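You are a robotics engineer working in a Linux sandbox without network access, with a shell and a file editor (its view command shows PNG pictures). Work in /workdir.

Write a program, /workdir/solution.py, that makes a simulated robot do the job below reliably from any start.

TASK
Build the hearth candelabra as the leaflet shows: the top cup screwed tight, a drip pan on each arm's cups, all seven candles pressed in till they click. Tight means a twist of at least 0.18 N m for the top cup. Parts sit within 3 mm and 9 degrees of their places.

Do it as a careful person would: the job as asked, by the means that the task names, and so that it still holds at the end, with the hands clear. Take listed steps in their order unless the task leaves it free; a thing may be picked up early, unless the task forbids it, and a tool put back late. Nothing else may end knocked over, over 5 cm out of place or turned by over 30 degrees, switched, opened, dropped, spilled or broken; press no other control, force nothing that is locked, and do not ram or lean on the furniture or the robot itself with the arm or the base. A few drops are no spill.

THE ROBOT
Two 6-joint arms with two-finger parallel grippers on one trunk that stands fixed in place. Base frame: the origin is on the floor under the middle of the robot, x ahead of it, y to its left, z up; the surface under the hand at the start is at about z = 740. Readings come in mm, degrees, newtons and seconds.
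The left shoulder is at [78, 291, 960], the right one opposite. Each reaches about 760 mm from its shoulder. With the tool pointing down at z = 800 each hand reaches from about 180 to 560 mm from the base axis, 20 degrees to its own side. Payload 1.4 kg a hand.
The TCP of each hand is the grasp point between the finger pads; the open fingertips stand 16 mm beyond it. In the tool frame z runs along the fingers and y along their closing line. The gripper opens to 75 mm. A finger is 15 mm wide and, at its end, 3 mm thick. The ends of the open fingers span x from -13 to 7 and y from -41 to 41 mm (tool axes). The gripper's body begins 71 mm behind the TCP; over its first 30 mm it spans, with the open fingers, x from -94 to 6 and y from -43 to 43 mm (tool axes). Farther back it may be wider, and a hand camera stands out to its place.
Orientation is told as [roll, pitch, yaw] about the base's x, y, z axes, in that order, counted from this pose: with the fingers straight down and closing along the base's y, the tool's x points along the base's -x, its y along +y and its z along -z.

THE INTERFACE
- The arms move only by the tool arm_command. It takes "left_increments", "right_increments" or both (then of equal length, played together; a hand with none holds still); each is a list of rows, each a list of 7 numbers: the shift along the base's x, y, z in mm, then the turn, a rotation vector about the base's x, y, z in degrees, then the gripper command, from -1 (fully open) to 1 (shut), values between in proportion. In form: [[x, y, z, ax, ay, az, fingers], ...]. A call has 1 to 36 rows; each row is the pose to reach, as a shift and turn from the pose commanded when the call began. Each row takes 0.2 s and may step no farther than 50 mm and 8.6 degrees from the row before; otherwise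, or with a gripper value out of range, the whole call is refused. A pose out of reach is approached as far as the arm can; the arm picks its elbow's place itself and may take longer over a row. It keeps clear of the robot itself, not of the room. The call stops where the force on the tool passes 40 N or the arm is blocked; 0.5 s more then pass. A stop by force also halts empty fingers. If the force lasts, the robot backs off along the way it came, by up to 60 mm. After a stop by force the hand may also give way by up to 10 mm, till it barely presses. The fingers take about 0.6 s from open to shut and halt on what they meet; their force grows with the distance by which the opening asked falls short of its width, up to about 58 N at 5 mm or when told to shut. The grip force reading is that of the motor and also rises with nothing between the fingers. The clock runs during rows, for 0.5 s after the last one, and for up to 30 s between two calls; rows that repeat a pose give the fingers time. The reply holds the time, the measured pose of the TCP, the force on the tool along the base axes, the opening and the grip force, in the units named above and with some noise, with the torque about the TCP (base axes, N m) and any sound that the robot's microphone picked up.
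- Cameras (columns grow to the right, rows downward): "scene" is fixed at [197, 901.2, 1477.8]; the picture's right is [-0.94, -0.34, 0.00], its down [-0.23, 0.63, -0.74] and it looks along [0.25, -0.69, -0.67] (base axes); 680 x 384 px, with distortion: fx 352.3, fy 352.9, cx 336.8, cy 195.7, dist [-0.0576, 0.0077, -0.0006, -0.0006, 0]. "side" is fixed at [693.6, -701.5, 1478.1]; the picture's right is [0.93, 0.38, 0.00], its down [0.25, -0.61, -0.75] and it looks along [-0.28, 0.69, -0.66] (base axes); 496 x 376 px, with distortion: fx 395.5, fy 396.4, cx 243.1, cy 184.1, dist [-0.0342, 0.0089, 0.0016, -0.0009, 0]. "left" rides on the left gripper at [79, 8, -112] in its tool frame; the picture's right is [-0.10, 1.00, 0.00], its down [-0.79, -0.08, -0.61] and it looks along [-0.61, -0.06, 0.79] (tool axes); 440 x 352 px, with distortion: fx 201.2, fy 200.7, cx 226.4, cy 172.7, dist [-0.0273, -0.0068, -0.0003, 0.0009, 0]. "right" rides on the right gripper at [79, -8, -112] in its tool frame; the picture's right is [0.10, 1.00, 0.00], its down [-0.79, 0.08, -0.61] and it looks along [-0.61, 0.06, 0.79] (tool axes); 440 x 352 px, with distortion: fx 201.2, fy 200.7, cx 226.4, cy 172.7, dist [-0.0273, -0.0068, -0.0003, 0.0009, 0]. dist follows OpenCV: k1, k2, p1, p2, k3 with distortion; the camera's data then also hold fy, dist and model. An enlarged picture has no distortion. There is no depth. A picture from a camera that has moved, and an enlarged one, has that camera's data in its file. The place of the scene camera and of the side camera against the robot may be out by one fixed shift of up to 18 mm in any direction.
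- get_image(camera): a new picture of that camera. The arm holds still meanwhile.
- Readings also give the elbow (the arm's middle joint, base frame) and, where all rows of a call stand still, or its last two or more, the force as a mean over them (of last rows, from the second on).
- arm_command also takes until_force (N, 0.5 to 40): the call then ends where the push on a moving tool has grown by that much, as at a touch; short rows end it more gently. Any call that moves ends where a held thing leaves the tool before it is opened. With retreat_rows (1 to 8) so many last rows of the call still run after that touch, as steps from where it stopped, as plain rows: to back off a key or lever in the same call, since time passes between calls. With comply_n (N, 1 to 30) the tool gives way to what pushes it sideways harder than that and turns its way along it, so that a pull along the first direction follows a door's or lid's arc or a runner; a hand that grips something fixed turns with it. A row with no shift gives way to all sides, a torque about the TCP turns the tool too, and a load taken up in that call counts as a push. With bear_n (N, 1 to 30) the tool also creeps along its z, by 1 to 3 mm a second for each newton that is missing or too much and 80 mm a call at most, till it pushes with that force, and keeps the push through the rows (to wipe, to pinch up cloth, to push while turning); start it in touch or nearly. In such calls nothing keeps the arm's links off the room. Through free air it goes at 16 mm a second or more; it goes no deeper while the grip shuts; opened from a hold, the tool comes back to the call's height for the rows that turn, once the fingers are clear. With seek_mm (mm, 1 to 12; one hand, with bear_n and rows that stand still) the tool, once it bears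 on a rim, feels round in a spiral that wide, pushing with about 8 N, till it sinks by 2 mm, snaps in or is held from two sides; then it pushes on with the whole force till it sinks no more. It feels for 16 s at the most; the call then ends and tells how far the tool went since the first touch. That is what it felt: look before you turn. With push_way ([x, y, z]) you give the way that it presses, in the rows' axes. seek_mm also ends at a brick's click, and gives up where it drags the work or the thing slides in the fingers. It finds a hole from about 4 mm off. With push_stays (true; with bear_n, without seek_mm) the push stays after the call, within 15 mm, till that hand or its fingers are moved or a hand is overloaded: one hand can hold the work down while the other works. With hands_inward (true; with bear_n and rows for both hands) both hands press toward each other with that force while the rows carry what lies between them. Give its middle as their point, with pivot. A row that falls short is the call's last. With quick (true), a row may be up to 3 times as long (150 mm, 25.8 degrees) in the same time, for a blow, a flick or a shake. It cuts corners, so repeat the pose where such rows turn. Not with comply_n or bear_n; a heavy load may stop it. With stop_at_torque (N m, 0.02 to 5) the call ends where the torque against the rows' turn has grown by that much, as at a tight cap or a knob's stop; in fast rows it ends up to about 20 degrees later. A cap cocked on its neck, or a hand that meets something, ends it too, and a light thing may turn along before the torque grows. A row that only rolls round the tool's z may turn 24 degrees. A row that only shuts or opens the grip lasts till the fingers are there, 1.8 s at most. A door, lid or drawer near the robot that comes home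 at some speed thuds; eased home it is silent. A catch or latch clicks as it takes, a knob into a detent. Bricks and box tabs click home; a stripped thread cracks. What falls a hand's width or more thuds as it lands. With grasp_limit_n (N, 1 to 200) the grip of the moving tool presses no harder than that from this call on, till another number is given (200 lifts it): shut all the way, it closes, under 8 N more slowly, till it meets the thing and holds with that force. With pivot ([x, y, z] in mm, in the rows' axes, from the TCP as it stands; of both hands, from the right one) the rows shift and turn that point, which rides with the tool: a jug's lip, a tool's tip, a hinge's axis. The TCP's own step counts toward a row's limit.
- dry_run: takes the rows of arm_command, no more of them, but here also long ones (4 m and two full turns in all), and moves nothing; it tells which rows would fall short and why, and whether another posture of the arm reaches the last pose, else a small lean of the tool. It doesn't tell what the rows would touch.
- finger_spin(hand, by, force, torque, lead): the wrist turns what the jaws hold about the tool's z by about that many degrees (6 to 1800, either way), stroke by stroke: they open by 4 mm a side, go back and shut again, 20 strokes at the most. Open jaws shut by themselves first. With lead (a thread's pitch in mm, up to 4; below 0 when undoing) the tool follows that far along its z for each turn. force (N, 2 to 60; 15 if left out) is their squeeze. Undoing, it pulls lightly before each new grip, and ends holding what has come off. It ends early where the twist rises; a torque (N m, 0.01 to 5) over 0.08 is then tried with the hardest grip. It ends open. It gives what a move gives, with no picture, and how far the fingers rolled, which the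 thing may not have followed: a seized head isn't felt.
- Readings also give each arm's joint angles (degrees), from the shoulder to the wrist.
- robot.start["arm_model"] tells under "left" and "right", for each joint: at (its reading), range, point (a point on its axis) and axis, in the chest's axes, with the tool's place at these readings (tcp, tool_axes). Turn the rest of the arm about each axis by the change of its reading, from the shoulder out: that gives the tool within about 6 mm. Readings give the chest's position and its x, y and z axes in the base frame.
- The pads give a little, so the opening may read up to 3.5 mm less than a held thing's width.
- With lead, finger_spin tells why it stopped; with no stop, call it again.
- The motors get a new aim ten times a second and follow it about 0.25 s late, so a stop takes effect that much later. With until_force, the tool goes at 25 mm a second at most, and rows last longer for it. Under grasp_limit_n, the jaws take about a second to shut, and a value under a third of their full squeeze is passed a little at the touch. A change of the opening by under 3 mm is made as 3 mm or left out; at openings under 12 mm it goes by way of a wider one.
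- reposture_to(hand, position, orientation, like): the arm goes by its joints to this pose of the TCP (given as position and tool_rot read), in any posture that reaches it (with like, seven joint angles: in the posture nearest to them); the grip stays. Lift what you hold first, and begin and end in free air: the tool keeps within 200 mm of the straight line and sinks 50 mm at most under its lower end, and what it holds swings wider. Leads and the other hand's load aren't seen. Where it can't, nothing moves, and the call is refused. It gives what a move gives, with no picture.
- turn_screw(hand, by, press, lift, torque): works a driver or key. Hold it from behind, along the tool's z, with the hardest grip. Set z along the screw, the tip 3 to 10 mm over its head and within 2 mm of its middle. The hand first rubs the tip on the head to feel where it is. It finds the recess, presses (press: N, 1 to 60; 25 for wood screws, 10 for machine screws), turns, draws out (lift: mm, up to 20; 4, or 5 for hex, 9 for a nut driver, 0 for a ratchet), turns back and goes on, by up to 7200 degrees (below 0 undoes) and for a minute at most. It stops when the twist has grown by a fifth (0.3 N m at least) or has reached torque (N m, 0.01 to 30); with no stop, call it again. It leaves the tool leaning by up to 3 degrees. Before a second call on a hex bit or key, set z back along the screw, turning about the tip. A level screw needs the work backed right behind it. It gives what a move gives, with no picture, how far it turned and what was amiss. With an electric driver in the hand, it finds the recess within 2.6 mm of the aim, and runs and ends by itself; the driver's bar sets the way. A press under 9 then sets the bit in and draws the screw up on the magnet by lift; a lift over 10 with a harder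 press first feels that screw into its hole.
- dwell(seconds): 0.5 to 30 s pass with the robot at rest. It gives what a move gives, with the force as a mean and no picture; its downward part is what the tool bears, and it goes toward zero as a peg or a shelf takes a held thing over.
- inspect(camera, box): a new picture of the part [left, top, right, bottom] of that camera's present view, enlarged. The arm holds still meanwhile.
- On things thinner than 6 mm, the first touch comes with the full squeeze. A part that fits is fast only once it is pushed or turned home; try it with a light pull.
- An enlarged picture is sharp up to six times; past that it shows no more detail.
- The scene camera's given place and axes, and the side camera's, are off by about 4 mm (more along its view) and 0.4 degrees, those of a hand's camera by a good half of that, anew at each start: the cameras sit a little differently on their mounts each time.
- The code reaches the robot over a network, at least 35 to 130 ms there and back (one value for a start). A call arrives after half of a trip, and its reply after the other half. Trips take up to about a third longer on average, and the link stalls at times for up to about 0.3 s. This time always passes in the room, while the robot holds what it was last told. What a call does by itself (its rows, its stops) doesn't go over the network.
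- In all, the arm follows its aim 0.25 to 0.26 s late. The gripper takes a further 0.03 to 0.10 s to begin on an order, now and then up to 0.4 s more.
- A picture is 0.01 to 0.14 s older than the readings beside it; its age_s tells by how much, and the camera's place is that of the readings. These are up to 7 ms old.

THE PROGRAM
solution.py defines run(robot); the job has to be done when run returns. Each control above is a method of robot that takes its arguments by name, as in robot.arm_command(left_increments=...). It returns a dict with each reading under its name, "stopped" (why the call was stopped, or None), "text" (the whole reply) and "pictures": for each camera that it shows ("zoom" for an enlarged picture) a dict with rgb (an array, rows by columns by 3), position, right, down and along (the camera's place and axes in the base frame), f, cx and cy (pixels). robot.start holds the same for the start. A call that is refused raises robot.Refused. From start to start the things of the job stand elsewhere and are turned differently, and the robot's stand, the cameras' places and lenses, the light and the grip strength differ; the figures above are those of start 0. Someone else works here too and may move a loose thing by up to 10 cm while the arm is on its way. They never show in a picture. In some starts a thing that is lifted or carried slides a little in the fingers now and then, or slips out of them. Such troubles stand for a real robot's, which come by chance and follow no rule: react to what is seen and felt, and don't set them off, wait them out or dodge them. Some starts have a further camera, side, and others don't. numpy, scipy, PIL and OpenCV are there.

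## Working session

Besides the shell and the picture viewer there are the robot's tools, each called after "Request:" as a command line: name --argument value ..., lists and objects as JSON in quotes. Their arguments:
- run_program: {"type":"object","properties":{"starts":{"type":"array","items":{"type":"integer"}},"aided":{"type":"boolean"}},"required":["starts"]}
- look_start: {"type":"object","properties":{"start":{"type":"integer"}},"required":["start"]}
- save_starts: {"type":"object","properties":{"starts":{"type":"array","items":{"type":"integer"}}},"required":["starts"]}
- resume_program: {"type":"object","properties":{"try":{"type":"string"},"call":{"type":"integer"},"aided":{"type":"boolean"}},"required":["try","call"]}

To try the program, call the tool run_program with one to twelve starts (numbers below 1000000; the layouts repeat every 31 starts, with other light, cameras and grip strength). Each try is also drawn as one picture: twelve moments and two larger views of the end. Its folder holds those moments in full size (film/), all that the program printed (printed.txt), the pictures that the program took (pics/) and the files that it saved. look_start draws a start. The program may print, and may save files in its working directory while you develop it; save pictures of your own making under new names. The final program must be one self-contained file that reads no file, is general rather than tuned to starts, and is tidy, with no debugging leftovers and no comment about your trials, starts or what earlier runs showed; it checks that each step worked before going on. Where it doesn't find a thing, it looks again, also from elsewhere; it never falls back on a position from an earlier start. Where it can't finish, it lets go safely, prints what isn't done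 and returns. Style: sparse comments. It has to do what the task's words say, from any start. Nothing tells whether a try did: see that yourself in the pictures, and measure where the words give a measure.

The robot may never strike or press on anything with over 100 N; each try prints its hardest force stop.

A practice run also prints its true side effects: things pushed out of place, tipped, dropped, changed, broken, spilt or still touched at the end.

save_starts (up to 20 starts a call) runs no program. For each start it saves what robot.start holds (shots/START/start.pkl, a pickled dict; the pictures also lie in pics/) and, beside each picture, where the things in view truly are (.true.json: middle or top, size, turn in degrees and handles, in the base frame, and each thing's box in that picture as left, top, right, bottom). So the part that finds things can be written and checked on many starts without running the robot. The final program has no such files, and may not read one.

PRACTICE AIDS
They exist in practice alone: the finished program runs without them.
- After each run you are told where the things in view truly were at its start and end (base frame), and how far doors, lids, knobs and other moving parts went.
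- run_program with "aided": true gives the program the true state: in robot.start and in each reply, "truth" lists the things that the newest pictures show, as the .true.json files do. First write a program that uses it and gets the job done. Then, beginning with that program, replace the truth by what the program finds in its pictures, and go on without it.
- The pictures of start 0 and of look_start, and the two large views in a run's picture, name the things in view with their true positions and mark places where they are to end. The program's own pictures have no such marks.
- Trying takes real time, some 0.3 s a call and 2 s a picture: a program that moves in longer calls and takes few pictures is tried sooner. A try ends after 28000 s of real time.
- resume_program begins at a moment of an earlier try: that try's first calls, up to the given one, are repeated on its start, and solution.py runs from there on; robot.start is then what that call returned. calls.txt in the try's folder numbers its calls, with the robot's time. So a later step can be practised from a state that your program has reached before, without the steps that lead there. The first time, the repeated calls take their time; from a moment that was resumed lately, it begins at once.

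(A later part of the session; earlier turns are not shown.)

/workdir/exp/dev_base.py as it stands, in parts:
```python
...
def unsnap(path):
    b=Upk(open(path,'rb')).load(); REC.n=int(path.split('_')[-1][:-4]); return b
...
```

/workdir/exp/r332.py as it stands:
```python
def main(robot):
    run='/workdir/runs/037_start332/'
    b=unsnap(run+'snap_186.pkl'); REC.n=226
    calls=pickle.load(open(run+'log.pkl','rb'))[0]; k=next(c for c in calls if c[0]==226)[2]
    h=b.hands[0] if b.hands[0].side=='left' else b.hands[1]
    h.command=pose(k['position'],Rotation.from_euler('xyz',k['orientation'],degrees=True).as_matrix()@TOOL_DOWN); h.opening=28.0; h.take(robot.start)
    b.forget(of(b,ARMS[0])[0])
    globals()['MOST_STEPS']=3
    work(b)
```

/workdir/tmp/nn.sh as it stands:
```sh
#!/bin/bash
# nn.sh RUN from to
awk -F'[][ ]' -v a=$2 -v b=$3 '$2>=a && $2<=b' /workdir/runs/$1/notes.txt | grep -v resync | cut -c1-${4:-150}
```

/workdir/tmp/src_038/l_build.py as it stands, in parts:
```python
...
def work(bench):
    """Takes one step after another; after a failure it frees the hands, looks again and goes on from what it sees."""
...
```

Request:
resume_program --try "runs/037_start332" --call 226 --aided true

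```text
start 332: the program ran to its end; ended at 627 s after 94 calls; force stops 0; side effects: none; picture: runs/039_start332/film.png
truly, at the start (base frame, mm): candelabra foot middle [345.0, 197.0, 827.0], turned -90.0 degrees; brass sleeve middle [520.0, 137.0, 754.0], turned -156.0 degrees; long iron arm middle [446.0, 477.0, 760.0], turned 5.0 degrees; brass sleeve middle [483.0, 25.0, 754.0], turned -163.0 degrees; medium iron arm middle [448.0, 407.0, 760.0], turned 0.0 degrees; brass sleeve middle [338.0, 622.0, 754.0], turned -80.0 degrees; short iron arm middle [546.0, 604.0, 760.0], turned 11.0 degrees; drip pan middle [372.0, 45.0, 745.0], turned 16.0 degrees; drip pan middle [427.0, -298.0, 745.0], turned 40.0 degrees; drip pan middle [385.0, -63.0, 745.0], turned -119.0 degrees; drip pan middle [327.0, -147.0, 745.0], turned -18.0 degrees; drip pan middle [628.0, 56.0, 745.0], turned -165.0 degrees; drip pan middle [336.0, -333.0, 745.0], turned -31.0 degrees; top cup middle [633.0, 354.0, 756.0], turned -41.0 degrees; dinner candle middle [509.0, -36.0, 794.0], turned -93.0 degrees; dinner candle middle [506.0, -88.0, 794.0], turned -93.0 degrees
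truly, at the end (base frame, mm): candelabra foot middle [320.0, 41.0, 827.0], turned -121.0 degrees; brass sleeve middle [320.0, 41.0, 832.0], turned 167.0 degrees; long iron arm middle [320.0, 41.0, 824.0], turned -120.0 degrees; brass sleeve middle [483.0, 25.0, 754.0], turned -163.0 degrees; medium iron arm middle [320.0, 40.0, 866.0], turned -61.0 degrees; brass sleeve middle [320.0, 41.0, 790.0], turned 40.0 degrees; short iron arm middle [546.0, 604.0, 760.0], turned 11.0 degrees; drip pan middle [400.0, 320.0, 745.0], turned 54.0 degrees; drip pan middle [427.0, -298.0, 745.0], turned 40.0 degrees; drip pan middle [377.0, -435.0, 745.0], turned -179.0 degrees; drip pan middle [327.0, -147.0, 745.0], turned -18.0 degrees; drip pan middle [628.0, 56.0, 745.0], turned -165.0 degrees; drip pan middle [336.0, -333.0, 745.0], turned -31.0 degrees; top cup middle [633.0, 354.0, 756.0], turned -41.0 degrees; dinner candle middle [509.0, -36.0, 794.0], turned -93.0 degrees; dinner candle middle [506.0, -88.0, 794.0], turned -93.0 degrees
Stopped: None. Not done: sleeve 3, short arm, top cup, drip pan on the long arm, drip pan on the long arm, drip pan on the medium arm, drip pan on the medium arm, drip pan on the short arm, drip pan on the short arm, candle on the long arm, candle on the long arm, candle on the medium arm, candle on the medium arm, candle on the short arm, candle on the short arm, candle in the top cup.
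calls 320 real 223 cpu 9
```

```bash
cd /workdir && tmp/nn.sh 039_start332 226 265 150; tmp/nn.sh 037_start329 500 625 130 | grep -vE "   fit|seed|match" | head -70
```

```text
[227 441s]   fit long arm sup 0.15 n 424 d [ 1.9  5.1 -1.7 -0.  -0.3  0.8] sd [2.1 2.1 1.4 1.2 1.3 2.1]
[228 441s]   fit long arm sup 0.22 n 409 d [30.1 -6.4 62.5 17.6  4.6 19.1] sd [ 2.6  2.5 15.1  3.2  3.3  4.5]
[229 441s]   fit long arm sup 0.22 n 410 d [29.9 -6.7 62.5 17.6  4.2 19.2] sd [ 2.6  2.5 15.1  3.2  3.3  4.5]
[230 441s]   fit long arm sup 0.23 n 410 d [30.1 -7.1 62.5 18.2  5.9 19.5] sd [ 2.6  2.5 15.1  3.2  3.3  4.5]
[231 441s]   fit long arm sup 0.48 n 318 d [ -3.  -16.1  55.8  11.8  -4.8   3.5] sd [ 2.5  2.5 15.1  3.2  3.3  4.5]
[232 441s]   fit long arm sup 0.60 n 289 d [-0.6 -9.9 38.8  8.2 -2.5  1.1] sd [ 2.4  2.4 15.1  3.2  3.3  4.5]
[233 441s]   fit long arm sup 0.65 n 265 d [ 4.4  2.1 23.   5.  -2.2 -0.6] sd [ 2.4  2.3 15.1  3.2  3.3  4.5]
[234 441s]   fit long arm sup 0.54 n 262 d [ 0.2  0.3  7.   0.8  0.8 -4. ] sd [ 2.3  2.3 15.1  3.2  3.3  4.5]
[235 441s]   fit long arm sup 0.67 n 250 d [  0.2  -1.  -14.1   3.8  -1.5  -1.3] sd [ 2.3  2.2 15.1  3.2  3.3  4.5]
[236 441s]   fit long arm sup 0.51 n 290 d [-0.9  6.4 -5.4 -1.  -2.  -3.2] sd [1.7 1.7 1.4 1.2 1.3 2.1]
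[237 441s]   fit long arm sup 0.67 n 254 d [  0.2  -1.2 -14.5   4.3  -1.7  -1.1] sd [ 2.3  2.2 15.1  3.2  3.3  4.5]
[238 441s]   fit long arm sup 0.72 n 318 d [-0.  -0.7 -0.7  0.7 -1.7  0.9] sd [0.3 0.6 0.7 0.7 1.1 0.4]
[238 441s]   seated long arm [ 0.14 -0.21 85.08] 1.00
[238 441s] REFIT long arm [  0.14  -0.21 149.08]
[240 449s]     travel l [336.  62. 966.] err [ 0.  -2.   1.7 -0.4 -0.3 -0.9] F [-1. -0. -0.]
[241 449s]   fit long arm sup 0.88 n 322 d [-0.2 -0.7  3.1 -0.4 -1.5  1. ] sd [2.7 2.7 1.5 0.6 0.7 1.6]
[242 451s]     slide l [335.  62. 960.] err [-1.3 -0.5 -0.7  0.1  0.3 -0.6] F [ 0. -1. -1.]
[243 454s]     slide l [335.  62. 912.] err [-1.3 -0.5  1.2 -0.1  0.  -0.6] F [1. 0. 0.]
[244 456s]     fingers l 0 w 11.70
[245 456s]   fit long arm* sup 0.79 n 320 d [-0.1 -0.2 -1.   0.7 -1.7 -0.8] sd [1.2 1.9 2.2 2.8 2.1 1.6]
[246 460s]     slide l [336.  63. 924.] err [ 1.  -1.3  2.3  0.1 -0.7  0. ] F [-1. -0. -3.]
[247 464s]     settle l [336.  63. 924.] err [ 2.1 -0.6  1.6  0.  -0.6  0. ] F [ 0. -0. -4.]
[247 464s]   stage 164.00 [  0.68  -2.32 165.4 ]
[248 466s]     slide l [336.  63. 903.] err [ 1.5 -1.1  2.5 -0.2 -1.  -0. ] F [ 2. -1. -3.]
[248 466s]   stage 143.00 [ -0.1   -2.2  145.39]
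[249 470s]     slide l [336.  63. 873.] err [ 1.9 -0.6  2.2 -0.1 -0.9  0.1] F [ 0.  0. -4.]
[249 470s]   stage 113.00 [  0.54  -2.28 115.09]
[250 471s]     slide l [336.  63. 867.] err [ 1.5 -1.1  3.  -0.3 -0.9 -0. ] F [ 1. -1. -3.]
[250 471s]   stage 107.00 [ -0.08  -2.18 109.85]
[252 474s]     fingers l 28.00 w 27.70
[253 477s]     slide l [337.  62. 948.] err [ 0.5 -0.6 -1.6 -0.  -0.  -0.1] F [ 0. -0. -0.]
[254 477s]   fit long arm sup 0.87 n 323 d [ 0.8 -2.   1.  -0.4  0.5 -0.4] sd [2.4 2.1 1.4 1.3 1.3 2.1]
[254 477s]   seated long arm [-0.08 -0.07 -0.  ] 1.00
[254 477s] SNAP 254 
[254 477s] FIT sleeve 2 [523.25 136.38 754.  ] left -1.01 0.25
[256 483s]     travel l [524. 138. 802.] err [ 4.4 -3.   7.  -0.2 -1.2  0.1] F [1. 0. 0.]
[257 483s]   fit sleeve sup 0.70 n 416 d [ 1.6  0.3 -0.1 -0.3 -0.1 -0. ] sd [ 2.9  2.7  1.6  0.3  0.4 19.5]
[258 485s]     slide l [525. 138. 794.] err [ 1.9 -1.5  4.1 -0.1 -0.7  0. ] F [ 1.  0. -0.]
[259 489s]     settle l [525. 138. 794.] err [ 1.1 -1.1  0.8 -0.1 -0.2 -0.1] F [-1.  0.  0.]
[260 492s]     slide l [525. 138. 762.] err [-0.5 -0.7  3.2 -0.2 -0.3 -0.1] F [-1. -0.  0.]
[261 496s]     settle l [525. 138. 762.] err [-0.4 -0.   0.8 -0.1  0.1 -0.1] F [-2.  1. -0.]
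[262 497s]     fingers l 0 w 23.60
[263 500s]     slide l [524. 138. 803.] err [-1.1 -0.3 -7.7  0.   0.6  0.1] F [ 4.  0. -1.]
[264 500s]   fit sleeve sup 0.82 n 416 d [-0.4 -0.6  0.4 -0.1 -0.2  0. ] sd [0.9 2.  2.1 2.9 1.7 1.5]
[501 1044s]     fingers r 68.00 w 67.70
[502 1047s]     slide r [384. -90. 881.] err [-1.1 -0.6 -5.1 -0.3  0.6 -0. ] F [-0. -0. -0.]
[503 1047s]   seated drip pan on the long arm [-0.03  0.05  0.07] 1.00
[503 1047s] SNAP 503 
[503 1047s] FIT drip pan on the medium arm [ 328.36 -533.37  744.99] right -0.27 0.00
[505 1054s]     travel r [ 328. -533.  799.] err [ 2.  -0.2  1.3 -0.5 -0.4  0.5] F [0. 0. 0.]
[507 1056s]     slide r [ 328. -535.  791.] err [ 1.3  0.5  1.2 -0.2 -0.3  0.3] F [ 0.  1. -1.]
[508 1059s]     slide r [ 328. -535.  759.] err [ 2.   0.1  1.2 -0.4 -0.5  0.4] F [-0.  0. -1.]
[510 1067s]     settle r [ 328. -535.  759.] err [ 1.2 -0.7  0.3 -0.2  0.   0.1] F [ 1. -1. -0.]
[511 1069s]     fingers r 0 w 50.50
[512 1072s]     slide r [ 329. -535.  799.] err [-0.8  0.5 -3.2  0.3  0.4  0.1] F [ 1. -1. -1.]
[516 1083s]     travel r [248.  68. 918.] err [ 0.3  2.3  7.2  1.1 -0.2 -0.5] F [ 0. -0. -0.]
[518 1083s]   aim [-0.52  1.76 11.9   1.62 -0.12 -0.14] [0.38 0.44 0.69 0.43 0.47 1.61]
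[519 1088s]     settle r [248.  70. 913.] err [ 0.9 -0.8 -1.2 -0.2 -0.2 -0.1] F [-1. -1. -1.]
[521 1088s]   aim [ 1.16 -0.55 -1.62 -0.11 -0.17 -0.13] [0.24 0.33 0.58 0.36 0.38 1.68]
[522 1092s]     settle r [248.  70. 913.] err [ 1.   0.6  2.1  0.2 -0.1 -0. ] F [ 0.  0. -1.]
[524 1092s]   aim [ 1.07  0.66  2.16  0.18 -0.08 -0.05] [0.23 0.31 0.55 0.34 0.35 1.75]
[526 1101s]     settle r [248.  70. 913.] err [ 0.5 -0.2 -0.3 -0.  -0.2  0. ] F [ 1.  2. -1.]
[528 1101s]   aim [ 0.41 -0.48 -0.5  -0.08 -0.12  0.01] [0.22 0.3  0.54 0.33 0.34 1.82]
[529 1106s]     slide r [248.  69. 894.] err [ 0.2  0.4  3.8  0.3 -0.2  0. ] F [ 0. -0. -1.]
[529 1106s]   stage 30.00 [-104.89    0.54   33.75]
[530 1108s]     slide r [248.  69. 878.] err [ 0.   0.2  5.4  0.5 -0.2  0. ] F [-0. -1. -0.]
[531 1112s]     settle r [248.  69. 878.] err [-0.3  0.2  5.   0.4 -0.1  0. ] F [ 0.  0. -1.]
[531 1112s]   stage 14.00 [-105.31    0.22   18.97]
[533 1115s]     fingers r 68.00 w 68.50
[534 1117s]     slide r [247.  70. 923.] err [ 0.7  0.6 -4.6 -0.3  0.2  0. ] F [1. 0. 0.]
[535 1117s]   seated drip pan on the medium arm [-0.15 -0.01  0.18] 1.00
[535 1117s] SNAP 535 
[535 1117s] FIT drip pan on the medium arm [ 314.95 -152.99  744.99] left -0.54 0.25
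[538 1128s]     travel r [ 250. -520.  990.] err [ 1.8  0.6  0.1 -0.1 -0.2  0.5] F [-1. -0.  0.]
[541 1139s]     travel l [ 315. -151.  800.] err [ 0.6 -1.9  7.1 -0.7 -0.3  0.3] F [-1.  1.  0.]
[543 1139s] TROUBLE the drip pan isn't where it was 
[544 1140s]     fingers l 68.00 w 67.80
[545 1143s]     slide l [ 316. -153.  847.] err [ 0.2  0.5 -7.8  0.3  0.3  0.1] F [ 4. -5.  1.]
[550 1152s]     travel l [ 379.  416. 1050.] err [ 0.7 -0.7 -3.2 -0.2  0.4 -0.3] F [-1. -1. -1.]
[553 1156s]     travel l [400. 300. 980.] err [-0.4  1.3  0.2 -0.1 -0.3 -0.2] F [-2.  0. -0.]
[556 1160s]     travel l [320. 150. 980.] err [-0.2  0.9 -2.7 -0.1  0.3 -0.1] F [-1.  2. -1.]
[561 1164s]     travel l [285. 170. 980.] err [-1.5  0.3 -0.8  0.   0.4  0.5] F [ 0. -1. -1.]
[564 1164s]   found drip pan True [352.78 -91.11 745.  ]
[564 1164s] MOVE drip pan [352.78 -91.11 745.  ] to [400. 260. 740.] left -0.44 0.11
[567 1176s]     travel l [352. -92. 799.] err [-1.3  1.1  0.6 -0.1  0.2  0.6] F [-1.  2. -0.]
[569 1176s] TROUBLE the drip pan isn't where it was 
[570 1178s]     fingers l 68.00 w 67.80
[571 1180s]     slide l [350. -91. 840.] err [-0.2  0.1 -6.2  0.1  0.2  0. ] F [-1.  0.  0.]
[573 1184s]     travel l [350. -90. 910.] err [ 0.2  0.  -5.4  0.1  0.   0. ] F [-2.  2. -1.]
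[574 1185s]     fingers l 75 w 74.80
[581 1195s]     travel l [ 379.  416. 1050.] err [ 1.2 -0.1 -1.8  0.   0.2 -0.3] F [ 1. -0. -1.]
[584 1199s]     travel l [400. 300. 980.] err [-0.2  1.2  1.3 -0.  -0.3 -0. ] F [ 1. -0. -1.]
[587 1203s]     travel l [320. 150. 980.] err [-0.6  1.2 -2.1  0.   0.3 -0.1] F [-0.  1. -0.]
[591 1207s]     travel l [285. 170. 980.] err [-1.5  0.3 -0.6  0.1  0.4  0.4] F [-0.  0. -1.]
[594 1207s]   found drip pan True [353.03 -91.3  745.  ]
[594 1207s] MOVE drip pan [353.03 -91.3  745.  ] to [400. 260. 740.] left -1.12 0.69
[597 1221s]     travel l [350. -92. 799.] err [ 0.9  1.3  3.2 -0.3  0.1  0.4] F [-0.  1. -0.]
[599 1223s]     slide l [349. -92. 791.] err [ 1.7  0.4  3.1 -0.5 -0.1  0.4] F [-1.  0. -0.]
[600 1227s]     settle l [349. -92. 791.] err [-0.1  1.4 -1.1  0.2  0.1  0. ] F [ 0. -1. -1.]
[601 1230s]     slide l [349. -92. 759.] err [-0.   1.7  1.4  0.3  0.1  0.1] F [-0.  2.  1.]
[603 1238s]     settle l [349. -92. 759.] err [-0.   0.8 -1.   0.2 -0.   0.1] F [ 0. -1. -0.]
[604 1239s]     fingers l 0 w 50.80
[605 1242s]     slide l [349. -91. 798.] err [ 0.6 -2.1 -2.4 -0.   0.  -0.1] F [ 1. -3. -1.]
[606 1242s] TROUBLE there is no free way 
[607 1246s]     slide l [350. -93. 836.] err [ -5.9   2.5 -10.    1.2   2.   -0.2] F [ 0. -2. -2.]
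[608 1246s] TROUBLE there is no free way 
[609 1251s]     slide l [344. -91. 866.] err [-0.9 -3.3 -0.  -0.6  0.5 -0.1] F [ 0.  0. -1.]
[613 1261s]     travel l [404. 277. 787.] err [ 0.9 -1.5  2.4  0.1 -0.4 -0.9] F [-2.  1.  0.]
[615 1263s]     slide l [404. 277. 769.] err [ 3.1 -1.4  5.  -0.  -0.5 -0.2] F [-0.  0. -0.]
[617 1271s]     settle l [404. 277. 769.] err [-0.2  0.1 -0.2 -0.  -0.  -0.2] F [ 0. -1. -0.]
[618 1274s]     slide l [404. 277. 756.] err [ 6.6 -1.3  6.4 -0.3 -1.4 -0. ] F [0. 0. 0.]
[620 1282s]     settle l [404. 277. 756.] err [-0.3 -0.2  2.3 -0.  -0.  -0. ] F [-0.  0. -1.]
[622 1284s]     fingers l 68.00 w 67.80
[623 1286s]     slide l [403. 276. 798.] err [ 2.  -0.6 -6.4  0.  -0.1 -0. ] F [ 2. -1. -0.]
```

```bash
cd /workdir && cat > exp/r329.py <<'E'
def main(robot):
    b=unsnap('/workdir/runs/037_start329/snap_535.pkl')
    globals()['MOST_STEPS']=9
    work(b)
E
./build.sh src/*.py exp/dev_base.py exp/r329.py; cat src/g_space.py
```

```text
# ---------------------------------------------------------------- clearance and routes

FAR = 40.0
LEVER = vec(7, 7, 6, 4, 3.5, 2.2)
PLATE = [block((-133, 133), (-455, 455), (-38, 38))], pose((42, 0, 822))
STAND = [(PLATE[1], PLATE[0][0].bounds()[1], 0.0), (pose((0, 0, 1200)), vec(0, 0, 350), 55.0)]
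STAND += [(pose(shoulder(side) - 30 * UP), vec(0, 0, 80), 62.0) for side in SIDE]


class Space:
    """Obstacles as boxes with rounded upright edges: (pose, half sizes, radius)."""

    def __init__(self, things, extra=()):
        self.boxes = STAND + list(extra)
        for thing in things:
            for solid in thing.kind.solids:
                low, high = solid.bounds()
                radius = solid.radius if isinstance(solid, Turned) else 0.0
                self.boxes.append((thing.pose @ pose((low + high) / 2), (high - low) / 2 - [radius, radius, 0], radius))
        self.middles = np.array([T[:3, 3] for T, _, _ in self.boxes])
        self.extents = np.array([np.abs(T[:3, :3]) @ (half + [r, r, 0]) for T, half, r in self.boxes]) + FAR

    def clearance(self, spheres):
        """The least gap for each set of spheres (x, y, z, radius); fingertips may come nearer to the table."""
        flat = spheres.reshape(-1, 4)
        x, y, z, r = flat.T.copy()
        gap = np.minimum((z - r - TABLE) * np.where(r < 0.5, 4, 1), FAR)
        low, high = vec(*((c - r).min() for c in (x, y, z))), vec(*((c + r).max() for c in (x, y, z)))
        for i in np.flatnonzero(((self.middles + self.extents > low) & (self.middles - self.extents < high)).all(1)):
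            (T, half, radius), middle, extent = self.boxes[i], self.middles[i], self.extents[i]
            k = np.flatnonzero(np.abs(x - middle[0]) - r < extent[0])
            k = k[(np.abs(y[k] - middle[1]) - r[k] < extent[1]) & (np.abs(z[k] - middle[2]) - r[k] < extent[2])]
            dx, dy, above = (np.abs((flat[k, :3] - middle) @ T[:3, :3]) - half).T
            side = np.hypot(np.maximum(dx, 0), np.maximum(dy, 0)) + np.minimum(np.maximum(dx, dy), 0) - radius
            distance = np.hypot(np.maximum(side, 0), np.maximum(above, 0)) + np.minimum(np.maximum(side, above), 0)
            gap[k] = np.minimum(gap[k], distance - r[k])
        return gap.reshape(spheres.shape[:-1]).min(-1)


def between(a, b, step):
    """Joint positions after a up to b, about `step` mm apart at the tool."""
    count = int(np.linalg.norm((b - a) * LEVER) / step) + 1
    return list(a + (b - a) * np.arange(1, count + 1)[:, None] / count)


def waypoints(hand, goal, count, rng):
    ends, poses = [hand.pose, hand.links(goal)[2]], []
    for T in ends:
        poses += [shifted(T, UP * rise) @ pose((0, 0, -back))
                  for rise, back in ((25, 0), (60, 0), (120, 0), (200, 0), (0, 50), (30, 110))]
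    for _ in range(count):
        k = rng.choice([0, 1, rng.random()])
        p = ends[0][:3, 3] * (1 - k) + ends[1][:3, 3] * k + rng.normal(0, 70, 3)
        p[2] = rng.uniform(TABLE + 90, TABLE + 360)
        R = ends[round(k)][:3, :3]
        if rng.random() < 0.6:
            R = tool_pose(p, bearing(p - shoulder(hand.side)) + rng.normal(0, 35), rng.uniform(0, 70))[:3, :3]
        poses.append(pose(p, R))
    lifted = [q - vec(0, up, 0, 0, 0, 0) for q in (hand.q, goal) for up in (5, 12, 24)]
    return [q for q in [*lifted, *hand.joints(np.array(poses))] if joint_margin(q) > 3]


def route(hand, goal, space, margin):
    """Joint positions that lead to the goal and keep the margin, except close to both ends; None if there are none."""
    load, width = hand.load, max(hand.width, hand.opening)
    ends = hand.spheres(np.array([hand.q, goal]), width, load)
    at_ends = space.clearance(ends) - 1.5

    def free(qs):
        spheres = hand.spheres(np.array(qs), width, load)
        away = np.linalg.norm(spheres[:, None, :4, :3] - ends[:, :4, :3], axis=3).max(2)
        return space.clearance(spheres) > np.minimum(margin, (at_ends + 0.2 * np.maximum(away - 25, 0)).min(1))

    rng = np.random.default_rng(0)
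    for count in (30, 150):
        extra = waypoints(hand, goal, count, rng)
        nodes = np.array([hand.q, goal] + [q for q, ok in zip(extra, free(extra + [goal])) if ok])
        cost, checked = np.linalg.norm((nodes[:, None] - nodes) * LEVER, axis=2) + 30, set()
        for _ in range(10 * count):
            before = dijkstra(cost, indices=1, return_predecessors=True)[1]
            if before[0] < 0:
                break
            chain = [0]
            while chain[-1] != 1:
                chain.append(before[chain[-1]])
            for a, b in zip(chain, chain[1:]):
                if (a, b) not in checked and not free(between(nodes[a], nodes[b], 14)).all():
                    cost[a, b] = cost[b, a] = 0
                    break
                checked.add((a, b))
            else:
                return nodes[chain]
    return None
```

Request:
resume_program --try "runs/037_start329" --call 535 --aided true

```text
start 329: the program ran to its end; ended at 1656 s after 279 calls; force stops 0; side effects: none; picture: runs/040_start329/film.png
truly, at the start (base frame, mm): candelabra foot middle [462.0, 41.0, 827.0], turned 119.0 degrees; brass sleeve middle [306.0, 145.0, 754.0], turned 102.0 degrees; long iron arm middle [458.0, 356.0, 760.0], turned 1.0 degrees; brass sleeve middle [627.0, 49.0, 754.0], turned -97.0 degrees; medium iron arm middle [366.0, 246.0, 760.0], turned -22.0 degrees; brass sleeve middle [332.0, -66.0, 754.0], turned -112.0 degrees; short iron arm middle [376.0, 532.0, 760.0], turned 147.0 degrees; drip pan middle [291.0, 69.0, 745.0], turned 11.0 degrees; drip pan middle [317.0, -153.0, 745.0], turned 104.0 degrees; drip pan middle [352.0, -359.0, 745.0], turned 82.0 degrees; drip pan middle [424.0, -193.0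, 745.0], turned -94.0 degrees; drip pan middle [473.0, -464.0, 745.0], turned 138.0 degrees; drip pan middle [330.0, -534.0, 745.0], turned -129.0 degrees; top cup middle [598.0, 160.0, 756.0], turned 91.0 degrees; dinner candle middle [554.0, -142.0, 794.0], turned -111.0 degrees; dinner candle middle [536.0, -191.0, 794.0], turned -111.0 degrees
truly, at the end (base frame, mm): candelabra foot middle [352.0, 40.0, 827.0], turned 104.0 degrees; brass sleeve middle [352.0, 40.0, 790.0], turned 1.0 degrees; long iron arm middle [352.0, 40.0, 824.0], turned -76.0 degrees; brass sleeve middle [352.0, 40.0, 874.0], turned -115.0 degrees; medium iron arm middle [352.0, 40.0, 866.0], turned -16.0 degrees; brass sleeve middle [352.0, 40.0, 832.0], turned 64.0 degrees; short iron arm middle [352.0, 40.0, 908.0], turned -137.0 degrees; drip pan middle [318.0, 171.0, 825.0], turned 115.0 degrees; drip pan middle [452.0, 12.0, 867.0], turned -152.0 degrees; drip pan middle [298.0, -11.0, 909.0], turned 137.0 degrees; drip pan middle [407.0, 91.0, 909.0], turned -61.0 degrees; drip pan middle [386.0, -91.0, 825.0], turned -142.0 degrees; drip pan middle [250.0, 69.0, 867.0], turned 33.0 degrees; top cup middle [352.0, 40.0, 922.0], turned -53.0 degrees; dinner candle middle [554.0, -142.0, 794.0], turned -111.0 degrees; dinner candle middle [250.0, 68.0, 912.0], turned -40.0 degrees
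Stopped: there is no free way. Not done: candle on the medium arm, candle on the short arm, candle on the short arm, candle in the top cup.
calls 814 real 721 cpu 30
```

```bash
cd /workdir && tmp/nn.sh 040_start329 535 665 130 | grep -vE "   fit|seed|match|aim" | head -75;  grep -E "TROUBLE|FIT|MOVE" runs/040_start329/notes.txt | cut -c1-130
```

```text
[535 1117s] FIT drip pan on the medium arm [ 314.95 -152.99  744.99] left -0.54 0.25
[538 1128s]     travel r [ 250. -520.  990.] err [ 2.1  0.3 -0.6  0.  -0.3  0.4] F [ 1.  0. -1.]
[541 1139s]     travel l [ 315. -151.  800.] err [ 0.7 -1.   7.6 -0.6 -0.2  0.4] F [-0. -0.  0.]
[543 1139s] TROUBLE the drip pan isn't where it was 
[544 1140s]     fingers l 68.00 w 67.80
[545 1143s]     slide l [ 316. -152.  847.] err [ 0.2  0.4 -7.9  0.4  0.2  0. ] F [ 2. -4. -0.]
[550 1152s]     travel l [ 379.  416. 1050.] err [ 0.4 -0.6 -2.6  0.   0.2 -0.2] F [-0. -1. -2.]
[553 1156s]     travel l [400. 300. 980.] err [-0.3  1.2  0.6 -0.1 -0.2 -0.1] F [-0.  0. -1.]
[556 1160s]     travel l [320. 150. 980.] err [-0.2  1.1 -2.8 -0.   0.4 -0. ] F [-1.  0. -0.]
[561 1164s]     travel l [285. 170. 980.] err [-1.5  0.1 -1.  -0.1  0.3  0.5] F [ 0. -0. -1.]
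[564 1164s]   found drip pan True [353.   -91.17 744.99]
[564 1164s] MOVE drip pan [353.   -91.17 744.99] to [400. 260. 740.] left -0.45 0.11
[568 1184s]     travel l [352. -91. 799.] err [ 2.6 -2.3  6.2 -1.  -0.4  0.1] F [-1.  2.  1.]
[570 1184s] TROUBLE the drip pan isn't where it was 
[571 1185s]     fingers l 68.00 w 67.80
[572 1188s]     slide l [354. -94. 845.] err [ 0.8  1.  -5.4  0.1  0.   0.2] F [-1. -0.  0.]
[574 1191s]     travel l [355. -93. 910.] err [ 0.4  0.  -5.4  0.2  0.1 -0.1] F [-1.  1. -1.]
[575 1192s]     fingers l 75 w 74.80
[582 1202s]     travel l [ 379.  416. 1050.] err [ 0.5 -0.2 -1.2  0.1  0.1 -0.2] F [1. 0. 0.]
[585 1206s]     travel l [400. 300. 980.] err [-0.7  1.2  1.5 -0.1 -0.3 -0.1] F [-2. -0. -2.]
[588 1210s]     travel l [320. 150. 980.] err [-0.1  0.8 -1.1  0.1  0.2  0. ] F [-1.  1.  0.]
[592 1214s]     travel l [285. 170. 980.] err [-0.3  0.6 -0.6 -0.3  0.1  0.4] F [ 0. -0. -0.]
[595 1214s]   found drip pan True [352.8  -91.51 745.  ]
[595 1214s] MOVE drip pan [352.8  -91.51 745.  ] to [400. 260. 740.] left -0.82 0.25
[598 1226s]     travel l [351. -93. 799.] err [-0.3 -1.5  4.5 -0.7  0.1  0.5] F [-1.  2. -0.]
[600 1228s]     slide l [351. -92. 791.] err [ 0.2 -0.6  3.5 -0.3  0.   0.2] F [-1.  2.  0.]
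[601 1232s]     settle l [351. -92. 791.] err [-0.9  1.7 -1.6  0.3  0.2  0. ] F [ 1. -1. -1.]
[602 1235s]     slide l [351. -92. 759.] err [ 0.6 -1.2  6.  -0.5 -0.2  0. ] F [-2.  3.  0.]
[603 1239s]     settle l [351. -92. 759.] err [ 0.   0.6 -0.6 -0.  -0.   0.1] F [-0. -0. -2.]
[604 1240s]     fingers l 0 w 50.40
[605 1243s]     slide l [351. -91. 799.] err [ 1.7 -2.3 -3.5 -0.  -0.1  0.1] F [ 2. -4. -0.]
[606 1243s] TROUBLE there is no free way 
[607 1247s]     slide l [ 333. -128.  799.] err [ 1.4 -2.9  7.5 -0.8 -0.5 -0.1] F [ 0. -3. -0.]
[611 1261s]     travel l [402. 260. 788.] err [ 0.8 -0.7  1.3 -0.2 -0.7 -0.6] F [-2.  0. -1.]
[613 1263s]     slide l [402. 260. 770.] err [ 4.1 -1.2  5.6 -0.  -0.7 -0.3] F [1. 0. 1.]
[615 1271s]     settle l [402. 260. 770.] err [ 1.5  0.5  0.4  0.  -0.4  0.2] F [ 1.  0. -1.]
[616 1274s]     slide l [402. 260. 757.] err [-2.2  0.5  2.3  0.1 -0.1  0.1] F [-2. -1.  0.]
[617 1278s]     settle l [402. 260. 757.] err [-0.7  0.3  2.  -0.   0.  -0.2] F [ 0. -1.  0.]
[619 1280s]     fingers l 68.00 w 68.40
[620 1282s]     slide l [401. 260. 799.] err [ 0.7  0.1 -5.5  0.   0.1  0.1] F [ 2.  0. -1.]
[623 1286s]     travel l [402. 260. 883.] err [ 1.4 -0.1 -5.8  0.   0.3  0. ] F [ 2. -1. -0.]
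[624 1287s]     fingers l 75 w 75.00
[625 1287s] FIT drip pan on the medium arm [399.05 260.43 745.  ] left -0.46 0.25
[627 1293s]     travel l [397. 261. 800.] err [-2.8  0.4 -3.   0.1  0.9 -0. ] F [-0.  0. -0.]
[629 1295s]     slide l [399. 260. 792.] err [-1.5  0.8 -0.3  0.1  0.3 -0. ] F [ 0. -0. -0.]
[630 1298s]     slide l [399. 260. 760.] err [-0.8  0.9  0.6  0.1  0.2  0.1] F [-1. -1.  0.]
[631 1299s]     fingers l 0 w 50.30
[632 1302s]     slide l [398. 261. 800.] err [ 3.3 -0.2 -0.2 -0.  -0.4 -0. ] F [ 2.  0. -1.]
[635 1310s]     travel l [448.  15. 920.] err [ 3.9 -1.4  8.2 -1.  -1.6  0.8] F [-4.  3. -2.]
[638 1315s]     settle l [449.  13. 915.] err [ 1.8 -0.7  0.5 -0.1 -0.3  0.2] F [-1. -0. -1.]
[641 1320s]     settle l [449.  13. 915.] err [ 0.3 -0.3  0.8 -0.  -0.1 -0.1] F [ 3. -4.  0.]
[644 1325s]     slide l [449.  13. 896.] err [-0.9  0.8 -3.2  0.2  0.3 -0.1] F [-1.  1. -2.]
[644 1325s]   stage 30.00 [103.85   0.53  26.74]
[645 1327s]     slide l [449.  13. 880.] err [-1.   0.6  2.4  0.2  0.1 -0.1] F [ 1. -1.  2.]
[645 1327s]   stage 14.00 [103.83   0.34  16.34]
[647 1329s]     fingers l 68.00 w 68.30
[648 1332s]     slide l [448.  14. 922.] err [ 0.5 -0.1 -0.  -0.3 -0.3 -0. ] F [-0. -0. -0.]
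[649 1332s]   seated drip pan on the medium arm [-0.03  0.09  0.02] 1.00
[649 1332s] SNAP 649 
[649 1332s] FIT drip pan on the short arm [ 350.54 -358.85  745.  ] right -0.25 0.03
[651 1341s]     travel l [250. 520. 990.] err [-1.  -1.2 -0.4  0.   0.1 -0.1] F [ 0.  0. -0.]
[653 1346s]     travel r [ 350. -359.  799.] err [ 0.6 -0.7  0.2  0.2 -0.2  0. ] F [ 1. -0. -0.]
[655 1348s]     slide r [ 350. -359.  791.] err [ 1.1 -0.7 -0.1 -0.  -0.2 -0.2] F [ 0. -1. -0.]
[656 1350s]     slide r [ 350. -359.  759.] err [-0.  -0.5 -0.1 -0.1 -0.3 -0.2] F [-0. -0.  0.]
[657 1352s]     fingers r 0 w 50.70
[658 1355s]     slide r [ 350. -359.  799.] err [-0.1 -0.2 -0.7  0.   0.1 -0.1] F [ 1.  0. -0.]
[661 1362s]     travel r [296. -13. 961.] err [-1.2  0.3  1.2  0.5  0.4 -0.1] F [-0.  1.  0.]
[664 1367s]     settle r [295. -12. 956.] err [ 0.2 -0.9 -0.8 -0.1  0.1 -0.1] F [ 0. -1. -1.]
[535 1117s] FIT drip pan on the medium arm [ 314.95 -152.99  744.99] left -0.54 0.25
[543 1139s] TROUBLE the drip pan isn't where it was 
[564 1164s] MOVE drip pan [353.   -91.17 744.99] to [400. 260. 740.] left -0.45 0.11
[570 1184s] TROUBLE the drip pan isn't where it was 
[595 1214s] MOVE drip pan [352.8  -91.51 745.  ] to [400. 260. 740.] left -0.82 0.25
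[606 1243s] TROUBLE there is no free way 
[625 1287s] FIT drip pan on the medium arm [399.05 260.43 745.  ] left -0.46 0.25
[649 1332s] FIT drip pan on the short arm [ 350.54 -358.85  745.  ] right -0.25 0.03
[675 1384s] FIT drip pan on the short arm [ 422.13 -192.36  744.99] right -0.92 0.69
[697 1430s] FIT candle on the long arm [ 495.64 -287.38  793.92] right -1.02 0.69
[743 1514s] FIT candle on the long arm [ 514.49 -240.28  793.97] right -0.30 0.00
[778 1580s] FIT candle on the medium arm [ 534.13 -191.98  793.99] right -0.42 0.11
```

```bash
cd /workdir && ./final.sh && head -30 solution.py && grep -nE "truth|start ?[0-9]|runs/|print\(" solution.py; md5sum solution.py
```

```text
unused local chart grid
unused local edges eye
2318 lines; 0 over 120; longest 120 ; comments 33
"""Builds the hearth candelabra.

The hand cameras fit edge models of the parts, and a Kalman filter tracks the parts together with the arms' errors.
Lengths are in millimetres, angles in degrees and forces in newtons; a pose is a 4 x 4 matrix.
"""

import collections
import contextlib
import functools
import itertools
import math

import cv2
import numpy as np
from scipy.sparse.csgraph import dijkstra
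from scipy.spatial import ConvexHull, cKDTree
from scipy.spatial.transform import Rotation

UP = np.array([0.0, 0.0, 1.0])
TOOL_DOWN = np.diag([-1.0, 1.0, -1.0])
SIDE = {"left": 1.0, "right": -1.0}


def vec(*values):
    return np.array(values, float)


def unit(v):
    return v / (np.linalg.norm(v) + 1e-12)

2312:        print(f"Stopped: {trouble}. Not done: {', '.join(seat.name for seat in undone(bench))}.")
2314:        print("The candelabra is built.")
4382c9dd38d86702a753846ff3e52fc0  solution.py
```

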